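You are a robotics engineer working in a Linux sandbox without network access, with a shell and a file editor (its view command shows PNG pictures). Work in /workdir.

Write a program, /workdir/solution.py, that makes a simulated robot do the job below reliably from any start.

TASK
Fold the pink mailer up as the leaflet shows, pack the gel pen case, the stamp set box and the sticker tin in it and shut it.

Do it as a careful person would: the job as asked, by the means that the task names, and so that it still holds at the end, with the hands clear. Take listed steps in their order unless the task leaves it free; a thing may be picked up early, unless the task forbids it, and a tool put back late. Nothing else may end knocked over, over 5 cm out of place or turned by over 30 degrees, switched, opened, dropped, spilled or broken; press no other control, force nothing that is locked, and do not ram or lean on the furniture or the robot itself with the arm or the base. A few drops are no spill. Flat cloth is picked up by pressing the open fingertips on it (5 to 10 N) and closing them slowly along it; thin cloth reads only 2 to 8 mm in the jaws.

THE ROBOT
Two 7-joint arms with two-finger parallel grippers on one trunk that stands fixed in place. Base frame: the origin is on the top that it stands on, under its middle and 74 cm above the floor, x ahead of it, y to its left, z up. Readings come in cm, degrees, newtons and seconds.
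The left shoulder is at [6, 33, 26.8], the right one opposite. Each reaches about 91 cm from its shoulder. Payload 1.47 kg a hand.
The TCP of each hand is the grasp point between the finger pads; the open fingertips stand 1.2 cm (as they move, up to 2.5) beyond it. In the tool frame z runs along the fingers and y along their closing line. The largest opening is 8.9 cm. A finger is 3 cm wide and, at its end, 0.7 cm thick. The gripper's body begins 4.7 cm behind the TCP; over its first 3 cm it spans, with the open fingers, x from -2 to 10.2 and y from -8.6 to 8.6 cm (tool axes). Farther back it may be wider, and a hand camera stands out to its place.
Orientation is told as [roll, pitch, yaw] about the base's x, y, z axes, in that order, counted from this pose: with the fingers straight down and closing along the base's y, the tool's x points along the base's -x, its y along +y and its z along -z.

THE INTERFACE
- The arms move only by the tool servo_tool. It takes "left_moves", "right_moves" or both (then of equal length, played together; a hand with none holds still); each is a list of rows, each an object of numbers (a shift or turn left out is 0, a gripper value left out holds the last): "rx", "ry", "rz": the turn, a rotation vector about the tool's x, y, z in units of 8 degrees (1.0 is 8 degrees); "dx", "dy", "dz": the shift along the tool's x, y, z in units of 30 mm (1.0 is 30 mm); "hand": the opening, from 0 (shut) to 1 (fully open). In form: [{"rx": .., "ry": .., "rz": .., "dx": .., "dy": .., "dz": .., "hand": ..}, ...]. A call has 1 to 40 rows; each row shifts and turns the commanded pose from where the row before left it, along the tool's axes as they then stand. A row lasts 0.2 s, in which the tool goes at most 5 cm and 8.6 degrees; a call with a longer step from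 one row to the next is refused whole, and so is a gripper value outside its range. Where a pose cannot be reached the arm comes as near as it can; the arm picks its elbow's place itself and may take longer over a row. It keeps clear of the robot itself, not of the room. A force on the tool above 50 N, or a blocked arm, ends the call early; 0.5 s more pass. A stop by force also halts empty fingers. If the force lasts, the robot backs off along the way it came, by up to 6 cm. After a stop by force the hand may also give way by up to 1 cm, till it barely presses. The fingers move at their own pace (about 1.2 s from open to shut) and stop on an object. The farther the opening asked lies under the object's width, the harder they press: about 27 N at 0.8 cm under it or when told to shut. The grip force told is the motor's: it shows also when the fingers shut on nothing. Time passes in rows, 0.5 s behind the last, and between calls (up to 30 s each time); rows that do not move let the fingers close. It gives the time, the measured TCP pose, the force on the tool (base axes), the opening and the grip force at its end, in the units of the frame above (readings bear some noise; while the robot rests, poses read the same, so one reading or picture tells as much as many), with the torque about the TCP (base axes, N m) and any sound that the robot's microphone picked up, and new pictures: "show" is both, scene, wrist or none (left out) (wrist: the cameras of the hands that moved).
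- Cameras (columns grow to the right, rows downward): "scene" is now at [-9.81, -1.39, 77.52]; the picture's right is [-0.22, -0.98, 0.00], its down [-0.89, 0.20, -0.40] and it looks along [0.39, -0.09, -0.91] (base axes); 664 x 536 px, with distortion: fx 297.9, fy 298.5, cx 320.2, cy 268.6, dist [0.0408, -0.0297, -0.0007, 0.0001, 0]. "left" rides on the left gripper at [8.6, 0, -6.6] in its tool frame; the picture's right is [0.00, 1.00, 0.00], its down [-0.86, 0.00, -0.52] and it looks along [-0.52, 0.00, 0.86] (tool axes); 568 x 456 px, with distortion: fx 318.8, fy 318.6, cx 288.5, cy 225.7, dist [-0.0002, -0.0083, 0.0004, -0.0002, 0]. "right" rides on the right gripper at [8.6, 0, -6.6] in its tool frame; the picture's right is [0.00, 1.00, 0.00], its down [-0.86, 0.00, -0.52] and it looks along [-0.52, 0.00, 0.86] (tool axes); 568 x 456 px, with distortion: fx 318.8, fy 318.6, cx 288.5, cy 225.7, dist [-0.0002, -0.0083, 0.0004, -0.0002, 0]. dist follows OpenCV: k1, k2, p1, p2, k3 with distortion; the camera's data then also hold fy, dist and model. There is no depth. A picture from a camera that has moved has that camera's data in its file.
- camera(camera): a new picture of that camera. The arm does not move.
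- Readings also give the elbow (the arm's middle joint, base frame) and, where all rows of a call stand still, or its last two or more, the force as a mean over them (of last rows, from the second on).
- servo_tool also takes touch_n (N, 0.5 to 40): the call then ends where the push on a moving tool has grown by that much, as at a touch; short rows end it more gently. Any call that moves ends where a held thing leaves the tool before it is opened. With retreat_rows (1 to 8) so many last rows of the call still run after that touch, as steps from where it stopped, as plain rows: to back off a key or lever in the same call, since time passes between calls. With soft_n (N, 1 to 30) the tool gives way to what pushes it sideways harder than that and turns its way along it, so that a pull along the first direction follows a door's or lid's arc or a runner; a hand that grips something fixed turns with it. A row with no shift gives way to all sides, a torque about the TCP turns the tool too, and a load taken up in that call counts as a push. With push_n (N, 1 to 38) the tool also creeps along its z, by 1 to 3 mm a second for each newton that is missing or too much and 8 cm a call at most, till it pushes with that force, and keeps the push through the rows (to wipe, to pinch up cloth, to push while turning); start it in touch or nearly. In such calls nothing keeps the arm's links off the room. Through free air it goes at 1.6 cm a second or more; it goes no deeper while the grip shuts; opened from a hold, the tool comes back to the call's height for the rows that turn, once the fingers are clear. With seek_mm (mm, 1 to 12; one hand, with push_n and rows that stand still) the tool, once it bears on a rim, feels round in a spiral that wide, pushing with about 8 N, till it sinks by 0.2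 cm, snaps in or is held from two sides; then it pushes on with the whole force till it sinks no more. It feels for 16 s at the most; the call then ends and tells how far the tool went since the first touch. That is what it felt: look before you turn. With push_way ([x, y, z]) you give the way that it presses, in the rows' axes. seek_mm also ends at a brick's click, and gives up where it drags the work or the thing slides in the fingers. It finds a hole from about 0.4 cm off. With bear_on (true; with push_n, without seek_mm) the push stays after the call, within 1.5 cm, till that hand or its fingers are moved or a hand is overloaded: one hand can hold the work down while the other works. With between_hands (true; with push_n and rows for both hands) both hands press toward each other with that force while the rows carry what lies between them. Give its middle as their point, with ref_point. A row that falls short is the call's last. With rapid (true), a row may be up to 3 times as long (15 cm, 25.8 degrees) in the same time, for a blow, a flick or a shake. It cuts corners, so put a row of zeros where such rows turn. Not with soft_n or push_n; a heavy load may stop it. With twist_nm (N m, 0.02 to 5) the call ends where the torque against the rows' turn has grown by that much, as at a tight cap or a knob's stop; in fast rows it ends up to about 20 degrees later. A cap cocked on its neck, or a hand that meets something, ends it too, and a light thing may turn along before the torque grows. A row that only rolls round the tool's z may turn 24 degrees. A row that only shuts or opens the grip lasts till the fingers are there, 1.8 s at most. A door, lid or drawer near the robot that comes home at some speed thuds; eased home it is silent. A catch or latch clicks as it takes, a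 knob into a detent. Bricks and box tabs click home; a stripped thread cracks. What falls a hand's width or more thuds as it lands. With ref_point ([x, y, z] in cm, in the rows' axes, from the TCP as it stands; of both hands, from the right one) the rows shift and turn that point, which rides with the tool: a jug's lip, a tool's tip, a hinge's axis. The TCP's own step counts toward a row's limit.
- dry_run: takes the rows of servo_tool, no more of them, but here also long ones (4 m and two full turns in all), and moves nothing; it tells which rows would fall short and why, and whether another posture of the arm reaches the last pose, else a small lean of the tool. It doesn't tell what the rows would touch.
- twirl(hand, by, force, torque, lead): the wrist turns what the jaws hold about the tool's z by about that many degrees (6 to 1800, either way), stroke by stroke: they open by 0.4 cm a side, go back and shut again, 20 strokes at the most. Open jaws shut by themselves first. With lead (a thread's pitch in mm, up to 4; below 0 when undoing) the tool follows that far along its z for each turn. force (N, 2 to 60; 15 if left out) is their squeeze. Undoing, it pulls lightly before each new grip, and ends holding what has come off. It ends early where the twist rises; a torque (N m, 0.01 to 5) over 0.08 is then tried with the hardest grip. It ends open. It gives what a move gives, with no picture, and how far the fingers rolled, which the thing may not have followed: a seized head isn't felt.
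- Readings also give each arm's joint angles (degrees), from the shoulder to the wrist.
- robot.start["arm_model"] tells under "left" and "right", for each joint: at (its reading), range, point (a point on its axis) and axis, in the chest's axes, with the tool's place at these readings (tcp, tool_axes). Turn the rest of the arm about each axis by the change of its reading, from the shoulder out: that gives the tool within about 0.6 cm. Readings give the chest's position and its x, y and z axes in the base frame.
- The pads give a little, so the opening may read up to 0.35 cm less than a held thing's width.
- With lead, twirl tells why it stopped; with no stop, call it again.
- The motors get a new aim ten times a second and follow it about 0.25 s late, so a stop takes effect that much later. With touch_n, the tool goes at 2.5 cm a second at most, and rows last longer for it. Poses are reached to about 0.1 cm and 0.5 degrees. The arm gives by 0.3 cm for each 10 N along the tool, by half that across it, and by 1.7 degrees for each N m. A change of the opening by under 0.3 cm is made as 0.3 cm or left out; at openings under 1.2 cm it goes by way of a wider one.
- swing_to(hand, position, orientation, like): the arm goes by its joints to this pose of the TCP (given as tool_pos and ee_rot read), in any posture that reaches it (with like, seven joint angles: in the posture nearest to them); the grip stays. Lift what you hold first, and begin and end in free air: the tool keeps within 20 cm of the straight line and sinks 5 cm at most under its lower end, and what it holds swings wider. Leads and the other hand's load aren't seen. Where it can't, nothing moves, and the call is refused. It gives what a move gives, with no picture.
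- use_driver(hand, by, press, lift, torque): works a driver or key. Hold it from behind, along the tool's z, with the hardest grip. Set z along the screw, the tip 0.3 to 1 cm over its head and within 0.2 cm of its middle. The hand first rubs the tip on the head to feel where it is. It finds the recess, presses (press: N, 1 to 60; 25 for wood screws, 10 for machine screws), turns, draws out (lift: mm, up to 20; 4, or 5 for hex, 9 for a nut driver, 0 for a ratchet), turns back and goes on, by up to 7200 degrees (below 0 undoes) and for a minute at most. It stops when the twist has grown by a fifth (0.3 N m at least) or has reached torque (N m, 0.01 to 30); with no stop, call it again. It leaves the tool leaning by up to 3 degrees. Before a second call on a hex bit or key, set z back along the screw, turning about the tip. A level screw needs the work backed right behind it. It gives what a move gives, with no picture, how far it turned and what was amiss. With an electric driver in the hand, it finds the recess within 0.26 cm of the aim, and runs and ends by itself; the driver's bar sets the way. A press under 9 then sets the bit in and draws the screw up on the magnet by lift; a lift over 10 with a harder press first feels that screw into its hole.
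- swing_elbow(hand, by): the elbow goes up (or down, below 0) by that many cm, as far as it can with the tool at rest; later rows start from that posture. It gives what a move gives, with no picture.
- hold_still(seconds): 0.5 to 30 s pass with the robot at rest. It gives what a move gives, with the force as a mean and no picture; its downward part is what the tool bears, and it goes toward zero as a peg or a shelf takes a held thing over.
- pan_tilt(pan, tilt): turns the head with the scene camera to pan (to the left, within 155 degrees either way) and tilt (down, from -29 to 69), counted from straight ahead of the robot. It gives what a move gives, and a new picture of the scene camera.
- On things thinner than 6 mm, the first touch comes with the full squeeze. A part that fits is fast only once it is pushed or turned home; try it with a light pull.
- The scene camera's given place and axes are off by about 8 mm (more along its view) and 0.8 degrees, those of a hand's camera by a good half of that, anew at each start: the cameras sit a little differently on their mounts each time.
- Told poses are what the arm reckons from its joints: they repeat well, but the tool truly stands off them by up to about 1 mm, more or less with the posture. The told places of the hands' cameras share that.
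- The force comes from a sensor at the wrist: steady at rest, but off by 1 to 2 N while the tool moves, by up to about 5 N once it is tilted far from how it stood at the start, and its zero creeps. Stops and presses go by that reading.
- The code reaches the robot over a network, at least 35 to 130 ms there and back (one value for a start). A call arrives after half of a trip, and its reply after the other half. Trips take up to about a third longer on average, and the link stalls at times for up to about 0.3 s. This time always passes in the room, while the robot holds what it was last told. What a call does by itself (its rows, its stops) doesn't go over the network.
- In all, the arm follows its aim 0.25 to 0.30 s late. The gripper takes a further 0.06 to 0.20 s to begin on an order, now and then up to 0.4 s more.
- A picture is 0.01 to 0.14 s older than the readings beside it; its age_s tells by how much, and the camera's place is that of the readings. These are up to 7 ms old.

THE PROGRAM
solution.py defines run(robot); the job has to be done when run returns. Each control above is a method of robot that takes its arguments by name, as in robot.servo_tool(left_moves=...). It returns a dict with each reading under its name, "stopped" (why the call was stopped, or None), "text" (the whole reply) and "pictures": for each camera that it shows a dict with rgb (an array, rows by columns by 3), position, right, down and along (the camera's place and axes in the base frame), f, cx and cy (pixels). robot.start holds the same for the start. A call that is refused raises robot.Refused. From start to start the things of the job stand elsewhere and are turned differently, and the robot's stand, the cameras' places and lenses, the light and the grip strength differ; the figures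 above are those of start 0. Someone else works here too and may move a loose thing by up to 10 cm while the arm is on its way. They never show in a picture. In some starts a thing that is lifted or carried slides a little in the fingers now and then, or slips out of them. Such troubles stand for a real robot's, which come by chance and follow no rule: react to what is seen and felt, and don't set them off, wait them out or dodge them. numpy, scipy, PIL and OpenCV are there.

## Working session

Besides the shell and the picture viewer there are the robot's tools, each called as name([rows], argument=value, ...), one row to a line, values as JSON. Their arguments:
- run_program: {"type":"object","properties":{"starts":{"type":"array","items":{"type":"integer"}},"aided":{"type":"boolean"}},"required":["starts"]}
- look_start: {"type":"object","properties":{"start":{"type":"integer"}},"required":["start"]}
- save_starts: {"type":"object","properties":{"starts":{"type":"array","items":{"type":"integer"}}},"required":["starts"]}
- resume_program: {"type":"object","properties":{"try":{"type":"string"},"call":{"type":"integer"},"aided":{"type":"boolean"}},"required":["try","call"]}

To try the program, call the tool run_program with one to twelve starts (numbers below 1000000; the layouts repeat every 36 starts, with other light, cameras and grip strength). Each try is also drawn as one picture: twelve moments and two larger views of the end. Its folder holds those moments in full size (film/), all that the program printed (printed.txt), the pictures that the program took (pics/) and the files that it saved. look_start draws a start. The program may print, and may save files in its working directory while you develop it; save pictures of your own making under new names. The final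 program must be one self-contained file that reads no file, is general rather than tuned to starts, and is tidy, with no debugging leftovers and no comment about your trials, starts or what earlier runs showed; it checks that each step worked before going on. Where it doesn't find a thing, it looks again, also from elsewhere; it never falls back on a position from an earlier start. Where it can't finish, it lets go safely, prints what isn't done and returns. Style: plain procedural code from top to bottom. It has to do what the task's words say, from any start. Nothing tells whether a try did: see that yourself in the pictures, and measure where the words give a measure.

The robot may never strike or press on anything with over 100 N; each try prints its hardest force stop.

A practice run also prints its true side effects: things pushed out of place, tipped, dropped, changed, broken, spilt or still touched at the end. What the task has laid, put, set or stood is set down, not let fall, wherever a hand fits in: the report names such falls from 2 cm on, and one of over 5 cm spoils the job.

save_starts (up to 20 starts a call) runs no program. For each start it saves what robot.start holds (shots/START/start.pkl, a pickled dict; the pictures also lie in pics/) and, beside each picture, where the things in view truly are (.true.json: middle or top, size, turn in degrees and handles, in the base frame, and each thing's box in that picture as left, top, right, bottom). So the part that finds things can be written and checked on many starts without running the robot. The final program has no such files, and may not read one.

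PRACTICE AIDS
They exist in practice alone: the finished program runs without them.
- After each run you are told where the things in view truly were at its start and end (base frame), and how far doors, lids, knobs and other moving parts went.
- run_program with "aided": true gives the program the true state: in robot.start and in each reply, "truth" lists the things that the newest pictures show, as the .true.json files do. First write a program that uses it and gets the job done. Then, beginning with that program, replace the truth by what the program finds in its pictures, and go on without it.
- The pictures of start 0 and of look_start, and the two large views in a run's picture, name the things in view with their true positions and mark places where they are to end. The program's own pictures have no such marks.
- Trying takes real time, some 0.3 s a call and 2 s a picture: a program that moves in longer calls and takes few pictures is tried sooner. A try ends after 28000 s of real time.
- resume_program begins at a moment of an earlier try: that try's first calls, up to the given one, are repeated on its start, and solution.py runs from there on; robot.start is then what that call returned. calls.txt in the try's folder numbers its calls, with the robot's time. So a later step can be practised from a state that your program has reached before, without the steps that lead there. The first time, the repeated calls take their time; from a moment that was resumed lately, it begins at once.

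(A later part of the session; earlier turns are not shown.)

```bash
cd /workdir/src; cat a_core.py b_arm.py
```

```text
import re

import numpy as np
import cv2
from scipy import ndimage
from scipy.spatial.transform import Rotation

# Lengths are in cm, angles in degrees, forces in newtons. A pose is a 4 x 4 matrix.
HANDS = ('left', 'right')
SIDE = {'left': 1, 'right': -1}
OTHER = {'left': 'right', 'right': 'left'}
X, Y, Z = np.eye(3)
FULL = 8.88
TOOL_DOWN = np.diag([-1.0, 1.0, -1.0])
STATE = {'clicks': 0, 'mount': {hand: np.zeros(6) for hand in HANDS}, 'folds': {}, 'items': {}}


class Trouble(Exception):
    """A step has failed and cannot be made good."""


# ---------------------------------------------------------------- geometry

def sin(a):
    return np.sin(np.radians(a))


def cos(a):
    return np.cos(np.radians(a))


def unit(v):
    return np.asarray(v, float) / np.linalg.norm(v)


def turn(axis, angle):
    return Rotation.from_rotvec(np.radians(angle) * np.asarray(axis, float)).as_matrix()


def pose(position, axes=np.eye(3)):
    T = np.eye(4)
    T[:3, :3] = axes
    T[:3, 3] = position
    return T


def shift(x=0.0, y=0.0, z=0.0):
    return pose([x, y, z])


def about(point, axis, angle):
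    """The turn about an axis through a point."""
    R = turn(axis, angle)
    return pose(np.asarray(point, float) - R @ point, R)


def flat_pose(x, y, yaw, z=0.0):
    return pose([x, y, z], turn(Z, yaw))


def yaw_of(T):
    return np.degrees(np.arctan2(T[1, 0], T[0, 0]))


def apply(T, points):
    return np.asarray(points, float) @ T[:3, :3].T + T[:3, 3]


def carried(frames, points):
    """Points as they lie in each of many frames."""
    return np.einsum('nij,kj->nki', frames[:, :3, :3], np.asarray(points, float)) + frames[:, None, :3, 3]


def inverse(T):
    return pose(-T[:3, :3].T @ T[:3, 3], T[:3, :3].T)


def tool_axes(wrist_side, camera_side):
    """Tool axes with the wrist and the camera towards the given sides of the fingertips."""
    z = -unit(wrist_side)
    x = unit(camera_side - z * np.dot(camera_side, z))
    return np.column_stack([x, np.cross(z, x), z])


def tip_length(width):
    """How far the fingertips stand beyond the TCP at this opening."""
    return np.sqrt(5.5 ** 2 - (width / 2 - 0.9) ** 2) - 3.0


def fingers_at(point, axes, width=0.0, spot=(0.0, 0.0)):
    """The waypoint (pose, opening) that puts a spot (tool x, y) of the fingertips' plane on a point."""
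    return pose(np.asarray(point, float) - axes @ [spot[0], spot[1], tip_length(width)], axes), width


def placed(T, waypoints):
    return [(T @ P, width) for P, width in waypoints]


# ---------------------------------------------------------------- moving

def measured(hand):
    reply = STATE['reply']
    axes = Rotation.from_euler('xyz', reply[hand + '_ee_rot'], degrees=True).as_matrix() @ TOOL_DOWN
    return pose(reply[hand + '_tool_pos'], axes)


def force(hand):
    return np.array(STATE['reply'][hand + '_wrist_force'], float)


def opening(hand):
    return STATE['reply'][hand + '_gripper_width']


def joints(hand):
    return np.array(STATE['reply'][hand + '_joint angles'], float)


def aim(hand):
    """The waypoint that the hand was last told."""
    return STATE['aim'][hand]


def take_measured_aim(hand):
    STATE['aim'][hand] = measured(hand), STATE['aim'][hand][1]


def split_into_rows(ways, step, swivel):
    """Waypoints for every row, per hand, from the hands' aims along their ways."""
    last = {hand: aim(hand) for hand in ways}
    rows = {hand: [] for hand in ways}
    for targets in zip(*ways.values()):
        legs = {}
        for hand, (T, width) in zip(ways, targets):
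            start = last[hand][0]
            legs[hand] = T[:3, 3] - start[:3, 3], Rotation.from_matrix(start[:3, :3].T @ T[:3, :3]).as_rotvec(), width
        count = int(max(max(1, np.ceil(np.linalg.norm(d) / step - 1e-6), np.ceil(np.degrees(np.linalg.norm(r)) / swivel - 1e-6))
                        for d, r, _ in legs.values()))
        for hand, (d, r, width) in legs.items():
            start, start_width = last[hand]
            for k in np.arange(1, count + 1) / count:
                axes = start[:3, :3] @ Rotation.from_rotvec(k * r).as_matrix()
                rows[hand].append((pose(start[:3, 3] + k * d, axes), start_width + k * (width - start_width)))
            last[hand] = rows[hand][-1]
    return rows


def row_between(a, b):
    step = inverse(a[0]) @ b[0]
    values = np.r_[step[:3, 3] / 3.0, Rotation.from_matrix(step[:3, :3]).as_rotvec(degrees=True) / 8.0]
    row = dict(zip(('dx', 'dy', 'dz', 'rx', 'ry', 'rz'), map(float, values)))
    if abs(a[1] - b[1]) > 1e-6:
        row['hand'] = float(np.clip(b[1] / FULL, 0, 1))
    return row


def take_reply(reply):
    STATE['reply'] = reply
    STATE['clicks'] += sum(line.count('click') for line in reply['text'].splitlines() if line.startswith('heard'))
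    return reply


def move_hands(ways, step=3.0, swivel=8.0, carrying=False, resumes=3, **options):
    """Takes one or both hands along their waypoints. Tells whether they got to the end."""
    rows = split_into_rows(ways, step, swivel)
    count = len(next(iter(rows.values())))
    for first in range(0, count, 40):
        moves = {}
        for hand in rows:
            part = [aim(hand)] + rows[hand][first:first + 40]
            moves[hand + '_moves'] = [row_between(a, b) for a, b in zip(part, part[1:])]
            STATE['aim'][hand] = part[-1]
        reply = take_reply(STATE['robot'].servo_tool(**moves, **options))
        if reply['stopped']:
            note('stopped:', reply['stopped'])
            # A stop drops the aims of both hands. One for card that parts from the fingers does no harm.
            row = re.search(r'row (\d+)', reply['stopped'])
            at = min(first + (int(row.group(1)) if row else 40), count) - 1
            rest = {hand: rows.get(hand, [aim(hand)] * count)[at:] for hand in HANDS}
            for hand in HANDS:
                STATE['aim'][hand] = measured(hand), rest[hand][0][1]
            if carrying or not resumes or 'left the tool' not in reply['stopped']:
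                return False
            return move_hands(rest, step, swivel, resumes=resumes - 1, **options)
        short = [hand for hand in rows if pose_gap(measured(hand), aim(hand)[0]) > 2.5]
        for hand in short:
            note('short:', hand, round(pose_gap(measured(hand), aim(hand)[0]), 1), joints(hand), [l for l in reply['text'].splitlines() if not l.startswith(('left_', 'right_', 'chest', 'head', 'time', 'truth'))])
            take_measured_aim(hand)
        if short:
            return False
    return True


def pose_gap(A, B):
    """The distance between two poses, a degree counting as 0.2 cm."""
    step = inverse(A) @ B
    return np.linalg.norm(step[:3, 3]) + 0.2 * np.degrees(Rotation.from_matrix(step[:3, :3]).magnitude())


def move(hand, way, step=3.0, swivel=8.0, **options):
    return move_hands({hand: way}, step, swivel, **options)


def nudge(hand, offset, step=3.0, **options):
    T, width = aim(hand)
    return move(hand, [(pose(offset) @ T, width)], step, **options)


def grip(hand, width):
    """Opens or shuts the fingers and gives the opening that they reach."""
    STATE['aim'][hand] = aim(hand)[0], width
    if take_reply(STATE['robot'].servo_tool(**{hand + '_moves': [{'hand': float(width / FULL)}, {'dx': 0.0}]}))['stopped']:
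        note('grip stopped', STATE['reply']['stopped'])
        aims = {h: [aim(h)] * 4 for h in HANDS}
        for h in HANDS:
            take_measured_aim(h)
        move_hands(aims)
    return opening(hand)


def wait(seconds):
    take_reply(STATE['robot'].hold_still(seconds=float(seconds)))


def press_down(hand, push):
    """Lowers a hand that hovers just over something until it bears on it with this force."""
    zero = force(hand)[2]
    nudge(hand, -0.7 * Z, 0.35)
    for _ in range(6):
        missing = push - (force(hand)[2] - zero)
        if missing < 0.15 * push:
            return True
        nudge(hand, -np.clip(missing / 30, 0.1, 0.6) * Z, 0.3)
    return False


# ---------------------------------------------------------------- the arms' reach

SHORTEST, UPRIGHT_SHORTEST, LONGEST = 14.5, 11.5, 62.0


def load_arms(start):
    chest = pose(start['chest position'], np.array(start['chest axes']).T)
    STATE['arms'] = {}
    for hand in HANDS:
        model = start['arm_model'][hand]
        axes = np.array([unit(a) for a in model['axis']]) @ chest[:3, :3].T
        cross = np.array([np.cross(np.eye(3), a) for a in axes])
        tool = chest @ pose(model['tcp'], Rotation.from_matrix(np.array(model['tool_axes']).T).as_matrix())
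        STATE['arms'][hand] = dict(at=np.array(model['at']), range=np.array(model['range']), axes=axes, cross=cross,
                                   cross2=cross @ cross, points=apply(chest, model['point']), tool=tool)


def forward(hand, angles):
    """The tool's pose and the joints' points and axes at these joint angles."""
    arm = STATE['arms'][hand]
    change = np.radians(angles - arm['at'])[:, None, None]
    turns = np.eye(3) + np.sin(change) * arm['cross'] + (1 - np.cos(change)) * arm['cross2']
    R, p, points, axes = np.eye(3), np.zeros(3), np.empty((7, 3)), np.empty((7, 3))
    for i in range(7):
        points[i], axes[i] = R @ arm['points'][i] + p, R @ arm['axes'][i]
        R = R @ turns[i]
        p = points[i] - R @ arm['points'][i]
    return pose(p, R) @ arm['tool'], points, axes


def solve_joints(hand, T, angles, rounds=40, settle=0):
    """Joint angles near the given ones that reach a pose, or None. The first `settle` rounds also ease the posture."""
    low, high = (STATE['arms'][hand]['range'] + [4, -4]).T
    for k in range(rounds):
        now, points, axes = forward(hand, angles)
        error = np.r_[T[:3, 3] - now[:3, 3], 25 * cv2.Rodrigues(T[:3, :3] @ now[:3, :3].T)[0].ravel()]
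        size = np.linalg.norm(error)
        if size < 0.1 and k >= settle:
            return angles
        J = np.vstack([np.cross(axes, now[:3, 3] - points).T, 25 * axes.T])
        J_inv = J.T @ np.linalg.inv(J @ J.T + 2.0 * np.eye(6))
        change = J_inv @ error * min(1, 12 / (size + 1e-9))
        if k < settle:
            ease = -0.3 * ((2 * angles - low - high) / (high - low)) ** 5 - np.radians(angles) * [0, 0, 0.1, 0, 0.03, 0, 0]
            change += ease - J_inv @ (J @ ease)
        angles = np.clip(angles + np.degrees(change), low, high)
    return None


def strain(hand, angles):
    low, high = STATE['arms'][hand]['range'].T
    return np.sum(((2 * angles - low - high) / (high - low)) ** 6) + np.radians(angles) ** 2 @ [0, 0, 0.3, 0, 0.05, 0, 0]


def posture_for(hand, T):
    """Easy joint angles for a pose, or None."""
    arm = STATE['arms'][hand]
    wrist = apply(T, [0, 0, -25]) - arm['points'][0]
    bearing = np.degrees(np.arctan2(wrist[1], wrist[0])) * np.sign(arm['axes'][0][2])
    found = []
    for twist, bend in ((0, 70), (70, 70), (-70, 70), (0, -20)):
        for roll in (-100, 100):
            found.append(solve_joints(hand, T, np.array([bearing, 10, 0, 90, twist, bend, roll], float), 60, 35))
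    return min((angles for angles in found if angles is not None), key=lambda angles: strain(hand, angles), default=None)


def swing(hand, waypoint):
    """Goes by the joints to a waypoint in free air, in an easy posture."""
    T, width = waypoint
    angles = posture_for(hand, T)
    if angles is None:
        note('no posture', hand, T[:3, 3])
        return False
    orientation = Rotation.from_matrix(T[:3, :3] @ TOOL_DOWN).as_euler('xyz', degrees=True)
    try:
        take_reply(STATE['robot'].swing_to(hand=hand, position=T[:3, 3].tolist(), orientation=orientation.tolist(), like=angles.tolist()))
    except STATE['robot'].Refused as why:
        note('swing refused', hand, why)
        return False
    if STATE['reply']['stopped'] or pose_gap(measured(hand), T) > 1.0:
        note('swing stopped', STATE['reply']['stopped'])
        take_measured_aim(hand)
        return False
    STATE['aim'][hand] = T, aim(hand)[1]
    return True


def untwist(hand):
    """Where a free arm has wound itself into a strained posture, swings it into an easy one, high over the table."""
    here, now = aim(hand), strain(hand, joints(hand))
    if now < 0.7:
        return
    above = eased(hand, (shift(z=max(40 - here[0][2, 3], 0)) @ here[0], here[1]))
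    angles = posture_for(hand, above[0])
    if angles is not None and strain(hand, angles) < now - 0.45:
        note('untwist', hand, joints(hand).round(), angles.round())
        move(hand, [above], 4.5)
        swing(hand, above)
        move(hand, [here], 4.5)


def shoulder(hand):
    return STATE['arms'][hand]['points'][0]


def stretch(hand, T):
    """How far the middle of the wrist is from the shoulder, for one pose of the tool or for many."""
    z = T[..., :3, 2]
    line = T[..., :3, 3] - 26.9 * z - shoulder(hand)
    along = np.sum(line * z, axis=-1)
    return np.hypot(along, np.linalg.norm(line - along[..., None] * z, axis=-1) - 7.6)


def wrist_roll(hand, T):
    """How far the camera's side is turned from the way that the arm points."""
    out = T[..., :2, 3] - 26.9 * T[..., :2, 2] - shoulder(hand)[:2]
    return (np.degrees(np.arctan2(T[..., 1, 0], T[..., 0, 0]) - np.arctan2(out[..., 1], out[..., 0])) + 180) % 360 - 180


def eased(hand, waypoint):
    """The waypoint, with the wrist leaning towards the shoulder as far as the arm's length asks."""
    T, width = waypoint
    tips = apply(T, [0, 0, tip_length(width)])
    for _ in range(90):
        if stretch(hand, T) <= LONGEST:
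            break
        T = about(tips, unit(np.cross(shoulder(hand) - tips, T[:3, 2])), 0.5) @ T
    return T, width


def polar(hand, T, roll):
    """A pose as seen from the shoulder: bearing, distance, height, the camera's roll (near the given one) and the lean."""
    x, y, z = T[:3, 3] - shoulder(hand) * [1, 1, 0]
    bearing = np.degrees(np.arctan2(y, x))
    axis = np.cross(-Z, T[:3, 2])
    lean = axis / np.sinc(np.arccos(np.clip(-T[2, 2], -1, 1)) / np.pi)
    heading = yaw_of(Rotation.from_rotvec(-lean).as_matrix() @ T[:3, :3])
    return np.array([bearing, np.hypot(x, y), z, roll + (heading - bearing - roll + 180) % 360 - 180, *lean[:2]])


def round_shoulder(hand, start, end, height=0.0):
    """A way between two waypoints that goes round the shoulder, no lower than a height."""
    roll = wrist_roll(hand, start[0])
    if abs(roll) > 120 and pose_gap(start[0], measured(hand)) < 3:
        roll = SIDE[hand] * joints(hand)[6]
    ends = np.array([polar(hand, start[0], roll), polar(hand, end[0], wrist_roll(hand, end[0]))])
    ends[:, 2] = np.maximum(ends[:, 2], height)
    count = 2 + int(np.max(np.abs(ends[1] - ends[0])[:4] / [12, 12, 12, 30]))
    way = []
    for bearing, distance, z, roll, *lean in np.linspace(*ends, count):
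        axes = Rotation.from_rotvec([*lean, 0]).as_matrix() @ turn(Z, bearing + roll + 180) @ TOOL_DOWN
        way.append(eased(hand, (pose(shoulder(hand) * [1, 1, 0] + [distance * cos(bearing), distance * sin(bearing), z], axes), end[1])))
    return way + [end] if pose_gap(way[-1][0], end[0]) > 0.1 else way


def travel(hand, waypoint, height=0.0, step=4.5, carrying=False):
    """Takes a hand through free air to a waypoint, no lower than a height on the way."""
    way = round_shoulder(hand, aim(hand), waypoint, height)
    if move(hand, way, step, 8.4, carrying=carrying):
        return True
    above = max(way[-2:], key=lambda w: w[0][2, 3]) if height else waypoint
    return not STATE['reply']['stopped'] and swing(hand, above) and move(hand, [waypoint], step, carrying=carrying)


def hand_balls(width):
    """Balls (middle in the tool's frame, radius) that cover a hand and its wrist."""
    tip = tip_length(width)
    fingers = [(x, s * (width / 2 + y), tip - z, r) for s in (1, -1)
               for x, y, z, r in ((0.8, 0.3, 0.7, 1.0), (-0.8, 0.3, 0.7, 1.0), (0, 0.6, 2.2, 1.7), (0, 1.0, 4.2, 1.8), (0, 2.6, 6.3, 2.0))]
    return np.array(fingers + [(0, 0, -6.5, 2.8), (0, 4.5, -7.5, 2.4), (0, -4.5, -7.5, 2.4), (8.8, 0, -6.8, 3.0), (6, 0, -10, 3.0),
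                               (-3.5, 0, -10.6, 3.0), (0, 0, -11.5, 5.0), (0, 0, -17, 4.8), (0, 0, -22, 4.8), (0, 0, -27, 5.2)])


def robot_balls(hand):
    """Balls in the base frame that cover an arm as it stands."""
    balls = hand_balls(opening(hand))
    _, points, _ = forward(hand, joints(hand))
    chain = [points[0] * [1, 1, 0], points[0], points[3], points[5], points[6]]
    links = [np.r_[p, 6.5] for a, b in zip(chain, chain[1:]) for p in np.linspace(a, b, 8)]
    return np.vstack([np.c_[apply(measured(hand), balls[:, :3]), balls[:, 3]], links])
```

```bash
cd /workdir/src; cat c_blank.py d_sight.py
```

```text
# ---------------------------------------------------------------- the mailer
# Its frame lies on the table under the middle of its floor: x to the front wall, y to the left.

CARD = 0.3
HALF_DEPTH, HALF_WIDTH, WALL = 5.75, 9.58, 6.65
EAR_HINGE, WING_HINGE, LID_HINGE, TUCK_HINGE = 9.25, 8.42, -12.49, -23.65


def both_halves(half):
    return half + [(x, -y) for x, y in half[::-1]]


def list_panels():
    """Per panel, as the blank lies flat: its parent, a point of its crease, the way it extends and its outline."""
    panels = {
        'floor': (None, None, None, both_halves([(5.75, 9.58), (-5.75, 9.58)])),
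        'front': ('floor', (5.75, 0), (1, 0), both_halves([(12.4, 9.25), (5.75, 9.25)])),
        'back': ('floor', (-5.75, 0), (-1, 0), both_halves([(-5.75, 9.25), (LID_HINGE, 9.25)])),
        'lid': ('back', (LID_HINGE, 0), (-1, 0), both_halves([(LID_HINGE, 8.42), (TUCK_HINGE, 8.42)])),
        'tuck': ('lid', (TUCK_HINGE, 0), (-1, 0), both_halves([(TUCK_HINGE, 8.0), (-27.7, 8.0), (-29.15, 7.4), (-29.78, 6.0)]))}
    ear = [(6.03, 9.25), (12.2, 9.25), (12.2, 11.7), (10.7, 14.55), (6.03, 14.55)]
    for hand, s in SIDE.items():
        for name, parent, crease, outline in (
                ('front ear', 'front', EAR_HINGE, ear),
                ('back ear', 'back', EAR_HINGE, [(-x, y) for x, y in ear]),
                ('outer', 'floor', 9.58, [(5.9, 9.58), (5.9, 16.28), (-5.9, 16.28), (-5.9, 9.58)]),
                ('top', hand + ' outer', 16.28, [(5.45, 16.28), (5.45, 16.97), (-5.45, 16.97), (-5.45, 16.28)]),
                ('inner', hand + ' top', 16.97, [(5.45, 16.97), (5.2, 23.45), (-5.2, 23.45), (-5.45, 16.97)]),
                ('wing', 'lid', WING_HINGE, [(-12.7, 8.42), (-13.35, 10.3), (-15.0, 12.5), (-17.6, 14.22), (-20.95, 14.22), (-23.0, 8.42)])):
            panels[hand + ' ' + name] = parent, (0, s * crease), (0, s), [(x, s * y) for x, y in outline]
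    return panels


PANELS = list_panels()


def panel_poses(folds):
    """Where each panel has gone from the flat blank, given the creases' angles."""
    poses = {}
    for name, (parent, crease, way, _) in PANELS.items():
        if parent is None:
            poses[name] = np.eye(4)
        elif folds.get(name):
            poses[name] = poses[parent] @ about([*crease, CARD / 2], np.cross([*way, 0], Z), folds[name])
        else:
            poses[name] = poses[parent]
    return poses


# ---------------------------------------------------------------- seeing

POST = np.array([(-7, 0, z, 5.0) for z in range(0, 45, 4)])
MOUNT_DOUBT = np.array([0.4, 0.4, 0.7, 0.45, 0.45, 0.45])


def take_picture(hand):
    picture = dict(STATE['robot'].camera(camera=hand)['pictures'][hand], hand=hand)
    picture['balls'] = np.vstack([robot_balls(h) for h in HANDS] + [POST])
    return prepared(picture)


def prepared(picture):
    """The picture with its tints (red and blue against green), its pinkness and the part that the robot leaves free."""
    rgb = cv2.GaussianBlur(picture['rgb'].astype(np.float32), (0, 0), 0.7)
    logs = np.log(rgb + 10)
    red, blue = logs[..., 0] - logs[..., 1], logs[..., 2] - logs[..., 1]
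    faded = np.interp(rgb[..., 1], [155, 200], [1, 2.5]).astype(np.float32)
    pink = np.clip(faded * np.minimum(red + blue, 2 * (red - blue)), 0, 0.6) * np.clip((rgb[..., 0] - 30) / 35, 0, 1)
    free = np.ones(pink.shape, np.uint8)
    balls = picture['balls']
    depths = apply(inverse(camera_pose(picture)), balls[:, :3])[:, 2]
    for pixel, radius, depth in zip(project(picture, balls[:, :3]), balls[:, 3], depths):
        if depth > 2 * radius:
            cv2.circle(free, tuple(int(c) for c in pixel), int(picture['f'] * radius / depth), 0, -1)
    return dict(picture, red=red, blue=blue, light=rgb.mean(-1), pink=pink, free=free.astype(np.float32))


def camera_pose(picture, mount=None):
    """The camera's pose: as told, and corrected for the way it sits on its mount."""
    mount = STATE['mount'][picture['hand']] if mount is None else mount
    told = pose(picture['position'], np.column_stack([picture['right'], picture['down'], picture['along']]))
    return told @ pose(mount[:3], Rotation.from_rotvec(mount[3:], degrees=True).as_matrix())


def project(picture, points, mount=None):
    p = apply(inverse(camera_pose(picture, mount)), points)
    x, y = np.moveaxis(p[..., :2] / np.maximum(p[..., 2:], 0.5), -1, 0)
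    k1, k2, p1, p2, k3 = picture['dist']
    r2 = np.minimum(x * x + y * y, 2.0)
    gain = 1 + r2 * (k1 + r2 * (k2 + r2 * k3))
    near = r2 < 2.0
    return np.stack([picture['cx'] + picture['f'] * (x * gain + near * (2 * p1 * x * y + p2 * (r2 + 2 * x * x))),
                     picture['cy'] + picture['fy'] * (y * gain + near * (2 * p2 * x * y + p1 * (r2 + 2 * y * y)))], -1)


def sample(image, pixels):
    pixels = np.clip(pixels, -100, 2000).astype(np.float32)
    return cv2.remap(image, pixels[..., 0], pixels[..., 1], cv2.INTER_LINEAR)


def plane(corner, size, cell, z):
    """The points of a level grid; rows run along x and columns along y."""
    x, y = np.meshgrid(*[c + np.arange(0, s, cell) for c, s in zip(corner, size)], indexing='ij')
    return np.stack([x, y, np.full_like(x, z, float)], -1)


def stencil(outlines, yaw, cell, reach):
    """A mask of outlines turned by an angle, with their origin in its middle."""
    half = int(reach / cell)
    mask = np.zeros((2 * half + 1,) * 2, np.uint8)
    for corners in outlines:
        corners = np.asarray(corners, float)[:, :2] @ turn(Z, yaw)[:2, :2].T / cell + half
        cv2.fillPoly(mask, [np.round(corners[:, ::-1] * 16).astype(np.int32)], 255, cv2.LINE_AA, 4)
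    return mask.astype(np.float32) / 255


def correlate(grid, mask):
    return cv2.filter2D(grid.astype(np.float32), -1, mask, borderType=cv2.BORDER_CONSTANT)


def list_rim_points():
    """Points along the panels' edges: the panel's number, the point and one a little outside it."""
    rows = []
    for number, panel in enumerate(PANELS.values()):
        corners = np.array(panel[3], float)
        for a, b in zip(corners, np.roll(corners, -1, 0)):
            out = unit([b[1] - a[1], a[0] - b[0]])
            out *= np.sign(out @ (a + b - 2 * corners.mean(0)))
            count = int(np.linalg.norm(b - a) / 0.6)
            along = unit(b - a)
            for share in (np.arange(count) + 0.5) / max(count, 1):
                p = a + share * (b - a)
                rows.append([number, *p, CARD / 2, *(p + 0.2 * along), CARD / 2, *(p + 0.2 * out), CARD / 2])
    rows = np.array(rows)
    return rows[:, 0].astype(int), rows[:, 1:].reshape(-1, 3, 3)


RIM_PANEL, RIM_POINTS = list_rim_points()


def rim_points(B, folds):
    poses = (B @ np.array(list(panel_poses(folds).values())))[RIM_PANEL]
    return np.einsum('nij,nkj->nki', poses[:, :3, :3], RIM_POINTS) + poses[:, None, :3, 3]


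def silhouette(picture, B, folds, mount=None):
    mask = np.zeros(picture['pink'].shape, np.uint8)
    for name, T in panel_poses(folds).items():
        corners = project(picture, apply(B @ T, [(x, y, CARD / 2) for x, y in PANELS[name][3]]), mount)
        cv2.fillPoly(mask, [np.round(np.clip(corners, -2000, 2000) * 16).astype(np.int32)], 1, cv2.LINE_8, 4)
    return mask.astype(np.float32)


def outline(picture, B, folds, mount=None):
    """The rim points that lie on the model's outline in a picture: their numbers, places, normals and pixels to the cm."""
    points = rim_points(B, folds)
    at, along, out = np.moveaxis(project(picture, points, mount), 1, 0)
    normal = (along - at)[:, ::-1] * [1, -1]
    normal /= np.linalg.norm(normal, axis=1, keepdims=True) + 1e-9
    normal *= np.sign(np.sum(normal * (out - at), 1, keepdims=True))
    scale = picture['f'] / np.linalg.norm(points[:, 0] - picture['position'], axis=1, keepdims=True)
    across = at[:, None] + normal[:, None] * (scale * [-0.5, 0.3, 0.55, 0.9])[..., None]
    inside = sample(silhouette(picture, B, folds, mount), across) > 0.5
    chosen = np.flatnonzero(inside[:, 0] & ~inside[:, 1:].any(1) & (sample(picture['free'], across).min(1) > 0.99))
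    return chosen, at[chosen], normal[chosen], scale[chosen]


def match_edges(picture, B, folds, mount, reach):
    """Pairs the model's outline with pink edges up to a distance away.
    Gives the rim points' numbers, their normals, the edges' places in the picture, and how many were looked for."""
    chosen, at, normal, scale = outline(picture, B, folds, mount)
    if not len(chosen):
        return chosen, normal, at, 0
    steps = np.arange(-int(reach * scale.max()) - 4, int(reach * scale.max()) + 5)
    line = at[:, None] + normal[:, None] * steps[:, None]
    profile = sample(picture['pink'], line)
    drop = (profile[:, :-4] + profile[:, 1:-3] - profile[:, 3:-1] - profile[:, 4:]) / 2
    steps = steps[2:-2]
    worth = np.minimum(drop, 0.2 + 0.2 * drop) * (1 - 0.5 * (steps / (reach * scale + 1)) ** 2) * (sample(picture['free'], line)[:, 2:-2] > 0.99)
    best = np.clip(np.argmax(worth, 1), 1, len(steps) - 2)
    rows = np.arange(len(best))
    before, peak, after = (drop[rows, best + k] for k in (-1, 0, 1))
    offset = steps[best] + np.clip(0.5 * (after - before) / np.maximum(2 * peak - before - after, 1e-3), -1.5, 1.5)
    good = (peak > 0.13) & (worth[rows, best] > 0.07)
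    return chosen[good], normal[good], (at + normal * offset[:, None])[good], len(chosen)


def fit_mailer(pictures, B, folds, loose=(), calibrate=False, reaches=(2.0, 1.2, 0.7, 0.4, 0.3)):
    """Fits the mailer's pose, its loose creases and perhaps the cameras' mounts to the outline in pictures.
    Gives the pose, the creases' angles, the mounts and the share of the outline that agrees."""
    count = 3 + len(loose)
    doubt = np.r_[3.0, 3.0, 10.0, [15.0] * len(loose), np.tile(MOUNT_DOUBT, 2 * calibrate)]
    values = np.r_[np.zeros(count), [m for hand in HANDS for m in STATE['mount'][hand]] * calibrate]

    def model(values):
        mounts = dict(zip(HANDS, values[count:].reshape(2, 6))) if calibrate else STATE['mount']
        return B @ flat_pose(*values[:3]), dict(folds, **{n: folds.get(n, 0) + v for n, v in zip(loose, values[3:])}), mounts

    def misses(values):
        now, angles, mounts = model(values)
        points = rim_points(now, angles)[:, 0]
        return np.concatenate([np.sum((project(p, points[chosen], mounts[p['hand']]) - edges) * normal, 1)
                               for p, (chosen, normal, edges, _) in zip(pictures, matches)])

    for reach in reaches:
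        now, angles, mounts = model(values)
        matches = [match_edges(p, now, angles, mounts[p['hand']], reach) for p in pictures]
        for _ in range(3):
            miss = misses(values)
            J = np.array([misses(values + 0.01 * e) - miss for e in np.eye(len(values))]).T / 0.01
            weight = 0.4 / (1 + (miss / (4.0 * reach)) ** 2) ** 2
            values = values - np.linalg.solve(J.T * weight @ J + np.diag(doubt ** -2), J.T * weight @ miss + values / doubt ** 2)
    looked = sum(m[3] for m in matches)
    return (*model(values), np.sum(np.abs(misses(values)) < 2.0) / max(looked, 40))


def search_mailer(picture, B, folds):
    """The pose near B at which the mailer's outline best parts pink from the rest of a picture."""
    chosen = outline(picture, B, folds)[0]
    if not len(chosen):
        return B
    points = rim_points(np.eye(4), folds)[chosen]
    frames = np.array([B @ flat_pose(x, y, yaw) for x in np.arange(-12, 13, 1.5) for y in np.arange(-12, 13, 1.5) for yaw in range(-42, 43, 7)])
    inner, outer = (sample(np.minimum(picture['pink'], 0.3), project(picture, carried(frames, points[:, 0] + k * (points[:, 2] - points[:, 0]))))
                    for k in (-5, 5))
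    return frames[np.argmax(np.mean(inner - outer, 1))]


# ---------------------------------------------------------------- the map of the table

MAP_CORNER, MAP_SIZE = np.array([-20.0, -110.0]), (120, 220)
BLANK_OUTLINES = [panel[3] for panel in PANELS.values()]


def map_layers(pictures):
    """Per square centimetre of the table's plane: whether it is seen, pink, dark or of the table's colour.
    Each spot is taken from the nearest picture that is not too bright there."""
    grid = plane(MAP_CORNER - 0.25, MAP_SIZE, 0.5, 0.0)
    nearest = np.full(grid.shape[:2], np.inf)
    layers = np.zeros(grid.shape[:2] + (4,), np.float32)
    for picture in pictures:
        pixels = project(picture, grid)
        red, blue, light, pink, free = (sample(picture[name], pixels) for name in ('red', 'blue', 'light', 'pink', 'free'))
        seen = free > 0.99
        bright = np.percentile(light[seen], 90)
        plain = seen & (light > 0.6 * bright) & (pink < 0.2)
        table = (np.hypot(red - np.median(red[plain]), 0.7 * (blue - np.median(blue[plain]))) < 0.11) & (light > 0.35 * bright)
        distance = np.where(seen, np.linalg.norm(grid - picture['position'], axis=-1) * (1 + (light > 195)), np.inf)
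        layers[distance < nearest] = np.stack([seen, pink > 0.25, light < 0.3 * bright, table], -1)[distance < nearest]
        nearest = np.minimum(nearest, distance)
    return np.moveaxis(cv2.resize(layers, MAP_SIZE[::-1], interpolation=cv2.INTER_AREA), -1, 0)


def find_blank(pictures):
    """The flat blank's rough pose in the pictures, or None."""
    seen, pink, dark, table = map_layers(pictures)
    best = 0, None
    for yaw in range(-180, 180, 4):
        inner = stencil(BLANK_OUTLINES, yaw, 1.0, 35)
        around = cv2.dilate(inner, np.ones((5, 5))) - inner
        score = (correlate(pink - (seen - pink), inner) - correlate(pink, around)) / inner.sum()
        cell = np.unravel_index(np.argmax(score), score.shape)
        if score[cell] > best[0]:
            best = score[cell], flat_pose(*(MAP_CORNER + cell), yaw)
    return best[1] if best[0] > 0.4 else None


# ---------------------------------------------------------------- the things to pack

# Their length, width and height, and their tint (red, blue) against the table.
ITEMS = {'gel pen case': ((13.5, 4.0, 1.6), (-0.75, 0.0)),
         'stamp set box': ((9.5, 4.8, 1.7), (0.0, -0.7)),
         'sticker tin': ((7.0, 4.5, 1.6), (0.1, 0.45))}
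BOARD = 0.6


def oblong(length, width):
    return both_halves([(length / 2, width / 2), (-length / 2, width / 2)])


def find_item(picture, name, corner, size, cell, base=BOARD, yaws=range(0, 180, 6)):
    """Looks in a part of the table for an item's coloured rim round its white label. Gives how well it fits, and its pose."""
    (length, width, height), tint = ITEMS[name]
    pixels = project(picture, plane(corner, size, cell, base + height))
    red, blue, light, free = (sample(picture[layer], pixels) for layer in ('red', 'blue', 'light', 'free'))
    tints = np.stack([red - 0.11, blue + 0.16], -1)
    along, aside = tints @ unit(tint), np.abs(tints @ unit([-tint[1], tint[0]]))
    colour = np.clip((along - 1.5 * np.maximum(aside - 0.12, 0)) / np.linalg.norm(tint), 0, 1) * np.clip(light / 40, 0, 1) * free
    scores = []
    for yaw in yaws:
        whole, label, halo = (stencil([oblong(*s)], yaw, cell, length / 2 + 2) for s in (
            (length, width), (0.72 * length, 0.56 * width), (length + 3, width + 3)))
        rim = (whole - label) / np.sum(whole - label)
        rest = 0.6 * label / label.sum() + 0.4 * (halo - whole) / np.sum(halo - whole)
        on_rim, off_rim = correlate(colour, rim), correlate(colour, rest)
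        spread = np.sqrt(np.maximum(2 * correlate(colour ** 2, rim + rest) - (on_rim + off_rim) ** 2, 0))
        scores.append((on_rim - off_rim) / (spread + 0.12))
    scores = np.array(scores)
    k, i, j = np.unravel_index(np.argmax(scores), scores.shape)
    return scores[k, i, j], flat_pose(corner[0] + i * cell, corner[1] + j * cell, yaws[k], base)
```

```bash
cd /workdir/src; cat e_ways.py f_plan.py
```

```text
# ---------------------------------------------------------------- the hands' ways round the mailer
# A way is a list of waypoints in the mailer's frame, for the left hand. The right hand takes its mirror image.

MIRROR = np.diag([1.0, -1.0, 1.0, 1.0])
RIM, LIFTED = 7.0, 75
HINGE = np.array([-HALF_DEPTH, 0, 6.89])


def sided(hand, way):
    return way if hand == 'left' else [(MIRROR @ T @ MIRROR, width) for T, width in way]


def leaning(lean, camera=X, ahead=0.0):
    """Tool axes with the wrist leaning out to the side, and perhaps a little to the front."""
    return turn(Y, ahead) @ tool_axes(Z * cos(lean) + Y * sin(lean), camera)


def pokes(points, lean=52, ahead=0.0):
    """Shut fingers that come in from the side."""
    return [fingers_at(point, leaning(lean, X, ahead)) for point in points]


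def prop(point, axes):
    """Shut fingers with their lowest corner on a point."""
    return fingers_at(point, axes, 0.0, -np.sign(np.round(axes[2, :2], 3)) * [1.4, 0.6])


def pad(x, y, z, tilt, width=FULL, lean=0.0):
    """The front finger's tip on a point, the hand closing across the front wall."""
    axes = leaning(lean, Y, tilt)
    return fingers_at([x, y, z], axes, width, (0, width / 2 * np.sign(axes[0, 1])))


def front_pinch(y=4.0, z=3.0, width=0.0, angle=90):
    """Fingers on either side of the front wall, which stands at an angle."""
    T, _ = fingers_at([HALF_DEPTH, y, z], leaning(15, Y), max(width, CARD))
    return about([HALF_DEPTH, 0, CARD / 2], Y, 90 - angle) @ T, width


def straddle(x, y, z, width):
    """Fingers on either side of a side wall."""
    return fingers_at([x, y, z], leaning(0, X, 4), width)


def roller(y, z, lean, width):
    """The inner finger's tip on a point, the hand closing across a side wall."""
    axes = leaning(lean, X, 4)
    return fingers_at([0.5, y, z], axes, width, (0, -np.sign(axes[1, 1]) * width / 2))


def on_rim(y, z):
    return fingers_at([0, y, z], leaning(20, Y), FULL, (-1.5, 0))


def edges(points, y=2.0, edge=-1, ahead=6):
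    """The rear (-1) or front (1) lower corner of shut fingers on points (x, z)."""
    axes = leaning(50, X, ahead)
    return [fingers_at([x, y, z], axes, 0.0, (1.5 * edge, -0.65 * np.sign(axes[2, 1]))) for x, z in points]


LOOKOUT = pokes([(6, 17, 22)], 25)
WING_VIEW, LID_VIEW = pokes([(-6, 21, 19)], 42), pokes([(0, 22, 15)], 50)
OVERLOOK = [fingers_at([-4, 11, 24], leaning(15, -Y))]
ON_FLOOR = fingers_at([0, 0, CARD], leaning(0), 7.0)


def lifting_way(y):
    """The front finger goes under the half raised front wall, carries its edge up and ends astride the wall."""
    y = min(y + 5, 4)
    way = [pad(13.5, y, 2, 15), pad(13, y, 0.25, 15)]
    for angle in (8, 16, 24, 32, 42, 52, 62, 73):
        x, z = HALF_DEPTH + 0.15 * sin(angle) + WALL * cos(angle), 0.15 - 0.15 * cos(angle) + WALL * sin(angle)
        bite, lag = np.interp(angle, [32, 50], [0.5, 0.1]), np.interp(angle, [8, 42, 73], [0.7, 0.9, 3.4])
        late = np.interp(angle, [42, 73], [0, 1])
        way.append(pad(x - bite - lag * sin(15) / cos(15), y + late * (4 - y), max(0.25, z - lag), 15, lean=15 * late))
    return way + [pad(6.75, 4, 2.85, 15, 1.5, 15), front_pinch(angle=LIFTED)]


def tipped(angle):
    """How the front wall moves when the floor is tipped over the back crease and the wall is kept nearly upright."""
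    return (shift(z=-np.interp(angle, [60, 90], [0, 0.15])) @ about([-HALF_DEPTH, 0, CARD / 2], -Y, angle)
            @ about([HALF_DEPTH, 0, CARD / 2], -Y, min(5, angle / 9) - angle))


def ear_way(end, wall, up):
    """Round an ear of the front (1) or back (-1) wall, which stands at an angle, folding it in."""
    sweep = [(-2.6 if end > 0 else -3.3, 13.3), (1.0, 13.1), (3.5, 11.6), (5.2, 9.6), (5.0, 7.5), (4.0, 5.9), (2.9, 5.2)]
    return pokes([(end * (HALF_DEPTH + up * cos(wall) - inside * sin(wall)), y,
                   CARD / 2 + up * sin(wall) + max(0, inside - 1.5) * cos(wall)) for inside, y in sweep])


TO_FRONT_EAR = pokes([(8.4, 16, 11)])
TO_BACK_EAR = pokes([(1, 6, 3), (0, 9, 3.5), (0, 12, 5), (-1, 17.5, 4), (-9.5, 17.5, 3)])
FROM_BACK_EAR = pokes([(-2, 5.4, 3), (-1.2, 5.4, 9), (0, 17.5, 11)])
RIGHTING_BACK = pokes([(-15, 17.5, 12), (-15, 12.8, 12), (-6, 12.8, 13.5), (-11, 12.8, 13.5), (-11, 17.5, 13.5), (0, 17.5, 13)])
UNDER_SIDE = [roller(26, 11, 42, 0), roller(25, 2.8, 42, 0), roller(21.6, 2.8, 42, 0)]
SIDE_UP = [roller(9.7 + 12.3 * cos(a), 12.3 * sin(a), 43, np.interp(a, [10, 85], [0, 5.0])) for a in (25, 40, 55, 70, 85)]
SIDE_OVER = [roller(*row) for row in (
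    (9.0, 11.0, 40, 5.0), (7.4, 10.0, 30, 4.8), (6.6, 8.8, 20, 4.6), (6.5, 7.0, 10, 4.5), (6.5, 5.8, 0, 4.4), (6.5, 4.2, 0, 3.9),
    (6.5, 2.3, 0, 3.5), *[(9.8 - width, 2.3, 0, width) for width in np.arange(3.1, 1.2, -0.3)], (8.75, 2.3, 0, 1.0))]


def wing_way(lid):
    """Round a wing of the lid, which leans forward by an angle, folding it in; and the way out again.
    The push begins low down and far out, where it bends the wing's crease sooner than the lid's."""
    sweep = [(7, 19, 5.6), (-3.6, 19, 2.7), (-3.6, 12.5, 2.7), (0, 12.5, 2.7), (1.8, 11.7, 2.9), (3.2, 10.5, 3.8), (4.6, 8.6, 5.0),
             (4.8, 6.3, 5.6), (3.6, 4.6, 5.6), (2.0, 3.8, 5.6)]
    out = [(5.7, 4.5, 5.6), (8.2, 7, 5.6), (8.7, 17, 5.6)]
    return [pokes(apply(about(HINGE, Y, lid), HINGE + part)) for part in (sweep, out)]


def bending_way():
    """Against the lid's inside, bending it back."""
    spots = [apply(about(HINGE, Y, angle), HINGE + [1.7, 3.8, 6.5]) for angle in (0, -20, -40, -62)]
    return pokes([(1, 15, 14), (0, 3.8, 13.4)] + spots, ahead=18)


def lid_spot(lid, along):
    """A point (x, z) on the lid's outside."""
    return apply(about(HINGE, Y, lid), HINGE + [-CARD / 2, 0, along])[::2]


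def behind_lid(lid):
    return [edges([lid_spot(lid - 15, 9.5)], y, 1, 0)[0] for y in (19, 6)]


TUCK_BEND = edges([(9.5, 7.3), (9.45, 4.5), (9.35, 1.7), (8.75, 2.6), (7.9, 4.0), (6.9, 5.8), (5.8, 7.4), (4.4, 7.8)])
TUCK_ROUND = edges([(6.5, 7.6), (10, 8), (10.5, 14), (6.3, 14.5)])
TUCK_IN = edges([(6.3, 12), (5.6, 10.9), (4.5, 10.6), (3.1, 10.7), (3.3, 9.6), (3.8, 8.4), (4.3, 7.5)])
LID_HOME = edges([lid_spot(a, 10) for a in (58, 70, 78, 85, 90, 91.5)], 2, 1, 0)


def item_grasp(end, lean):
    """Fingers across an item, in the frame under its middle, with the camera over one end and the wrist leaning to the other."""
    axes = tool_axes(Z * cos(lean) - end * X * sin(lean), end * X)
    return pose([0, 0, 0.4 + 1.5 * sin(lean)], axes)


# ---------------------------------------------------------------- choosing where to work

COLUMNS = np.array([(6.0, 33.0, 6.3), (6.0, -33.0, 6.3), (-7.0, 0.0, 5.5)])
COARSE_HAND = np.array([(0, 0, 1.2, 1.6), (0, 3, -6.5, 3.2), (0, -3, -6.5, 3.2), (8.8, 0, -6.8, 3.0), (0, 0, -13, 5.5), (0, 0, -25, 5.2)])
STEPS = np.array([1.5, 1.5, 6.0])
# For each stage: the panels that lie flat, and how far forward the floor needs the table under it.
FLAT, WALLED, FORMED = ('floor', 'outer', 'inner', 'back', 'wing', 'tuck'), ('floor', 'outer', 'inner'), ('floor',)
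BORNE = {FLAT: 0.0, WALLED: 3.5, FORMED: 4.5}


def inside_table(dark):
    """How far each spot is inside the table's edges. They are square to each other, and the dark floor shows beyond them."""
    cells = plane(MAP_CORNER, MAP_SIZE, 1.0, 0.0)[..., :2]

    def edge(angle, floor):
        out = cells @ [cos(angle), sin(angle)]
        steps = np.correlate(np.histogram(out[floor], np.arange(0.5, 120))[0], np.repeat([-1, 1], 4))
        return steps.max(), np.argmax(steps) + 4.0 - out

    longest = max(range(360), key=lambda angle: edge(angle, dark)[0])
    inside = np.full(dark.shape, 100.0)
    for angle in longest + np.arange(0, 360, 90):
        step, gap = edge(angle, dark & (inside > 1))
        if step > 50:
            inside = np.minimum(inside, gap)
    return inside


def map_room(pictures, B):
    """Notes how far each spot of the table is from its edge and from the low and the tall things on it."""
    seen, pink, dark, table = (layer > 0.5 for layer in map_layers(pictures))
    cells = plane(MAP_CORNER, MAP_SIZE, 1.0, 0.0)
    blank = np.zeros(seen.shape, np.uint8)
    for corners in BLANK_OUTLINES:
        cv2.fillPoly(blank, [np.round(apply(B, [(*p, 0) for p in corners])[:, 1::-1] - MAP_CORNER[::-1]).astype(np.int32)], 1)
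    STATE['room'] = {'table': inside_table(dark & (cells[..., 0] > -5))}
    things = (STATE['room']['table'] > 1) & seen & ~table & ~dark & ~ndimage.binary_dilation(blank, iterations=3)
    things = ndimage.binary_opening(things, np.ones((2, 2)))
    low = np.min([np.linalg.norm(cells - I[:3, 3], axis=-1) for I in STATE['items'].values()], 0) < 12
    for name, mask in (('low', things & low), ('tall', things & ~low)):
        mask[0, 0] = True
        mask = ndimage.binary_fill_holes(ndimage.binary_closing(mask, iterations=2) | mask)
        STATE['room'][name] = ndimage.distance_transform_edt(~mask) - ndimage.distance_transform_edt(mask)


def room(name, points):
    cells = (points[..., :2] - MAP_CORNER).reshape(-1, 2).T
    return ndimage.map_coordinates(STATE['room'][name], cells, order=1, mode='nearest').reshape(points.shape[:-1])


def column_gap(points):
    return np.min([np.hypot(points[..., 0] - x, points[..., 1] - y) - radius for x, y, radius in COLUMNS], 0)


def leeway(hand, frames, way, shortest=SHORTEST):
    """For each frame, the least room (cm) that the arm has along a way: to its limits, the robot and the things around."""
    least = np.full(len(frames), np.inf)
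    radii = COARSE_HAND[:, 3]
    for T, _ in way:
        poses = frames @ T
        length, balls = stretch(hand, poses), carried(poses, COARSE_HAND[:, :3])
        gaps = [column_gap(balls) - radii - 3] + [np.hypot(np.maximum(room(name, balls), 0), np.maximum(balls[..., 2] - top, 0)) - radii + 1.5
                                                   for name, top in (('low', 1.5), ('tall', 8))]
        least = np.min([least, LONGEST + 1 - length, length - shortest, (174 - np.abs(wrist_roll(hand, poses))) / 5, *np.min(gaps, 2)], 0)
    return least


def worry(gap, wanted=3.0):
    return np.maximum(wanted - gap, 0) ** 2 + 25 * np.maximum(-gap, 0)


def unease(hand, frames, way, shortest=SHORTEST):
    return worry(leeway(hand, frames, sided(hand, way), shortest))


def lying_points(names):
    """Points round the edges of those panels whose names hold one of these words."""
    numbers = [number for number, name in enumerate(PANELS) if any(word in name for word in names)]
    return RIM_POINTS[np.isin(RIM_PANEL, numbers), 0][::6]


def crowding(frames, names):
    """How badly these panels, lying flat, would run into things, or the floor over the table's edge."""
    points = carried(frames, lying_points(names))
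    corners = carried(frames, [(x, y, 0) for x in (-HALF_DEPTH, BORNE[names]) for y in (-HALF_WIDTH, HALF_WIDTH)])
    return 2 * worry(np.minimum(room('low', points), room('tall', points)).min(1) - 0.5, 2.0) + worry(room('table', corners).min(1), 2.0)


def lifting_choices():
    """Props on the floor for the helping hand, each with the place, nearly in line, where the leading hand pushes on the front edge."""
    return [(prop([-3.7, y, CARD], turn(Z, back) @ leaning(lean)), 3.5 - y)
            for lean in (35, 48) for y in (4.5, 8.0, 1.0) for back in (30, 5, 55)]


def tipping_choices():
    """Props on the back wall for the helping hand."""
    return [prop([-10.5, y, CARD], turn(Z, back) @ leaning(lean, -Y)) for lean, back, y in ((40, 45, 5), (48, 30, 6), (48, 12, 7.5))]


def lifting_unease(lead, frames):
    leading = {y: unease(lead, frames, [pad(13, y, 0, 3), lifting_way(y)[0], front_pinch(angle=LIFTED)], UPRIGHT_SHORTEST) for y in (2.5, -1.0, -4.5)}
    return np.array([unease(OTHER[lead], frames, [spot]) + leading[y] + 0.2 * k for k, (spot, y) in enumerate(lifting_choices())])


def tipping_unease(lead, frames):
    way = [(tipped(angle) @ front_pinch()[0], 0) for angle in (0, 90, 138)]
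    swept = column_gap(carried(frames, lying_points(('tuck', 'wing', 'back ear', 'inner')))).min(1)
    return (np.array([unease(OTHER[lead], frames, [spot]) + k for k, spot in enumerate(tipping_choices())])
            + unease(lead, frames, way, UPRIGHT_SHORTEST) + worry(swept - 0.5, 2.0))


def walls_unease(lead, frames):
    both = ear_way(1, 90, 3)[::6] + TO_BACK_EAR[-1:] + ear_way(-1, 80, 1.5)[::6] + [UNDER_SIDE[1], SIDE_UP[-1], SIDE_OVER[-1]]
    return unease(lead, frames, both + [front_pinch(), bending_way()[-1]]) + unease(OTHER[lead], frames, both + RIGHTING_BACK[:2])


def grasps():
    return [item_grasp(end, lean) for lean in (0, 20) for end in (1, -1)]


def grasp_leeway(hand, frames):
    """For each grasp and each frame of an item, the room that the arm has, less a toll for leaning."""
    return np.array([leeway(hand, frames, [(shift(z=z) @ G @ shift(z=-2), 0) for z in (3, 12)]) - (k >= 2) for k, G in enumerate(grasps())])


def closing_unease(lead, frames):
    wing = [wing_way(-20)[0][k] for k in (1, 2, -1)]
    total = unease(lead, frames, wing + [front_pinch(2), *behind_lid(-20), TUCK_BEND[2], LID_HOME[-1]])
    total += unease(OTHER[lead], frames, wing + [on_rim(9.1, RIM)])
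    putting = {hand: grasp_leeway(hand, frames @ flat_pose(0, 0, 90)).reshape(2, 2, -1).max(1) for hand in HANDS}
    for I in STATE['items'].values():
        taking = {hand: grasp_leeway(hand, I[None]).reshape(2, 2, 1).max(1) for hand in HANDS}
        total += worry(np.max([np.minimum(taking[hand], putting[hand]) for hand in HANDS], (0, 1))) / 2
        x, y, _ = np.einsum('nji,nj->in', frames[:, :3, :3], I[:3, 3] - frames[:, :3, 3])
        total += worry(np.hypot(np.maximum(np.abs(x + 3) - 8.5, 0), np.maximum(np.abs(y) - 14.2, 0)) - 7, 5.0) / 3
    return total


def grid_round(B, turns=11):
    """Poses of the mailer round its present one."""
    offsets = np.stack(np.meshgrid(*[np.arange(-n, n + 1) for n in (16, 22, turns)], indexing='ij'), -1)
    spots = offsets * STEPS + [B[0, 3], B[1, 3], yaw_of(B)]
    frames = np.tile(np.eye(4), (spots.size // 3, 1, 1))
    frames[:, :2, 3] = spots.reshape(-1, 3)[:, :2]
    frames[:, :3, :3] = Rotation.from_euler('z', spots.reshape(-1, 3)[:, 2:], degrees=True).as_matrix()
    return spots, frames


def cheapest_path(spots, toll, cost):
    """The poses from the grid's middle to where the cost, with the tolls on the way there, is least."""
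    toll, cost = toll.reshape(spots.shape[:3]), cost.reshape(spots.shape[:3])
    start = tuple(np.array(toll.shape) // 2)
    strides = 0.1 * np.linalg.norm(np.indices((3, 3, 3)) - 1, axis=0)
    total = np.full(toll.shape, 1e9)
    total[start] = 0.0
    for _ in range(60):
        total = np.minimum(total, ndimage.grey_erosion(total, structure=-strides, mode='nearest') + toll)
    cell = np.unravel_index(np.argmin(total + cost + 2 * (total > 0)), total.shape)
    STATE['planned'] = round(total[cell], 1), round(cost[cell], 1)  # dev
    path = [spots[cell]]
    padded = np.pad(total, 1, constant_values=1e9)
    while cell != start:
        near = padded[tuple(slice(c, c + 3) for c in cell)] + strides
        near[1, 1, 1] = 1e9
        cell = tuple(np.array(cell) + np.unravel_index(np.argmin(near), near.shape) - 1)
        path.append(spots[cell])
    path = np.array(path[::-1])
    path[1:-1] = (path[:-2] + path[1:-1] + path[2:]) / 3
    return [flat_pose(*spot) for spot in path[1:]]


def plan_slide(lead, lying):
    """Where to slide the mailer by its front wall for the next stage, with an eye on the later ones."""
    spots, frames = grid_round(STATE['box'])
    crowded = crowding(frames, lying)
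    cost = closing_unease(lead, frames)
    if lying != FORMED:
        cost = 0.2 * np.minimum(cost, 30) + walls_unease(lead, frames)
    if lying == FLAT:
        cost = 0.2 * np.minimum(cost, 30) + tipping_unease(lead, frames).min(0)
    x, y, yaw = spots.reshape(-1, 3).T
    askew = (yaw / 25) ** 2 + (np.maximum(33 - x, 0) / 5) ** 2 + (np.maximum(np.abs(y) - 30, 0) / 12) ** 2
    pinch = front_pinch(angle=LIFTED if lying == FLAT else 90)
    return cheapest_path(spots, 0.05 * (crowded + unease(lead, frames, [pinch], UPRIGHT_SHORTEST)), cost + crowded + askew)


def starting_unease(lead, frames):
    return lifting_unease(lead, frames).min(0) + unease(OTHER[lead], frames, LOOKOUT) / 8 + 6 * (SIDE[lead] * frames[:, 1, 3] < 0)


def plan_drag(hand):
    """Where to drag the flat blank so that both hands get at it. Dragging does not turn it."""
    spots, frames = grid_round(STATE['box'], 0)
    crowded = crowding(frames, FLAT)
    cost = np.min([starting_unease(lead, frames) for lead in HANDS], 0)
    return cheapest_path(spots, 0.1 * (crowded + unease(hand, frames, [ON_FLOOR])), cost + crowded)
```

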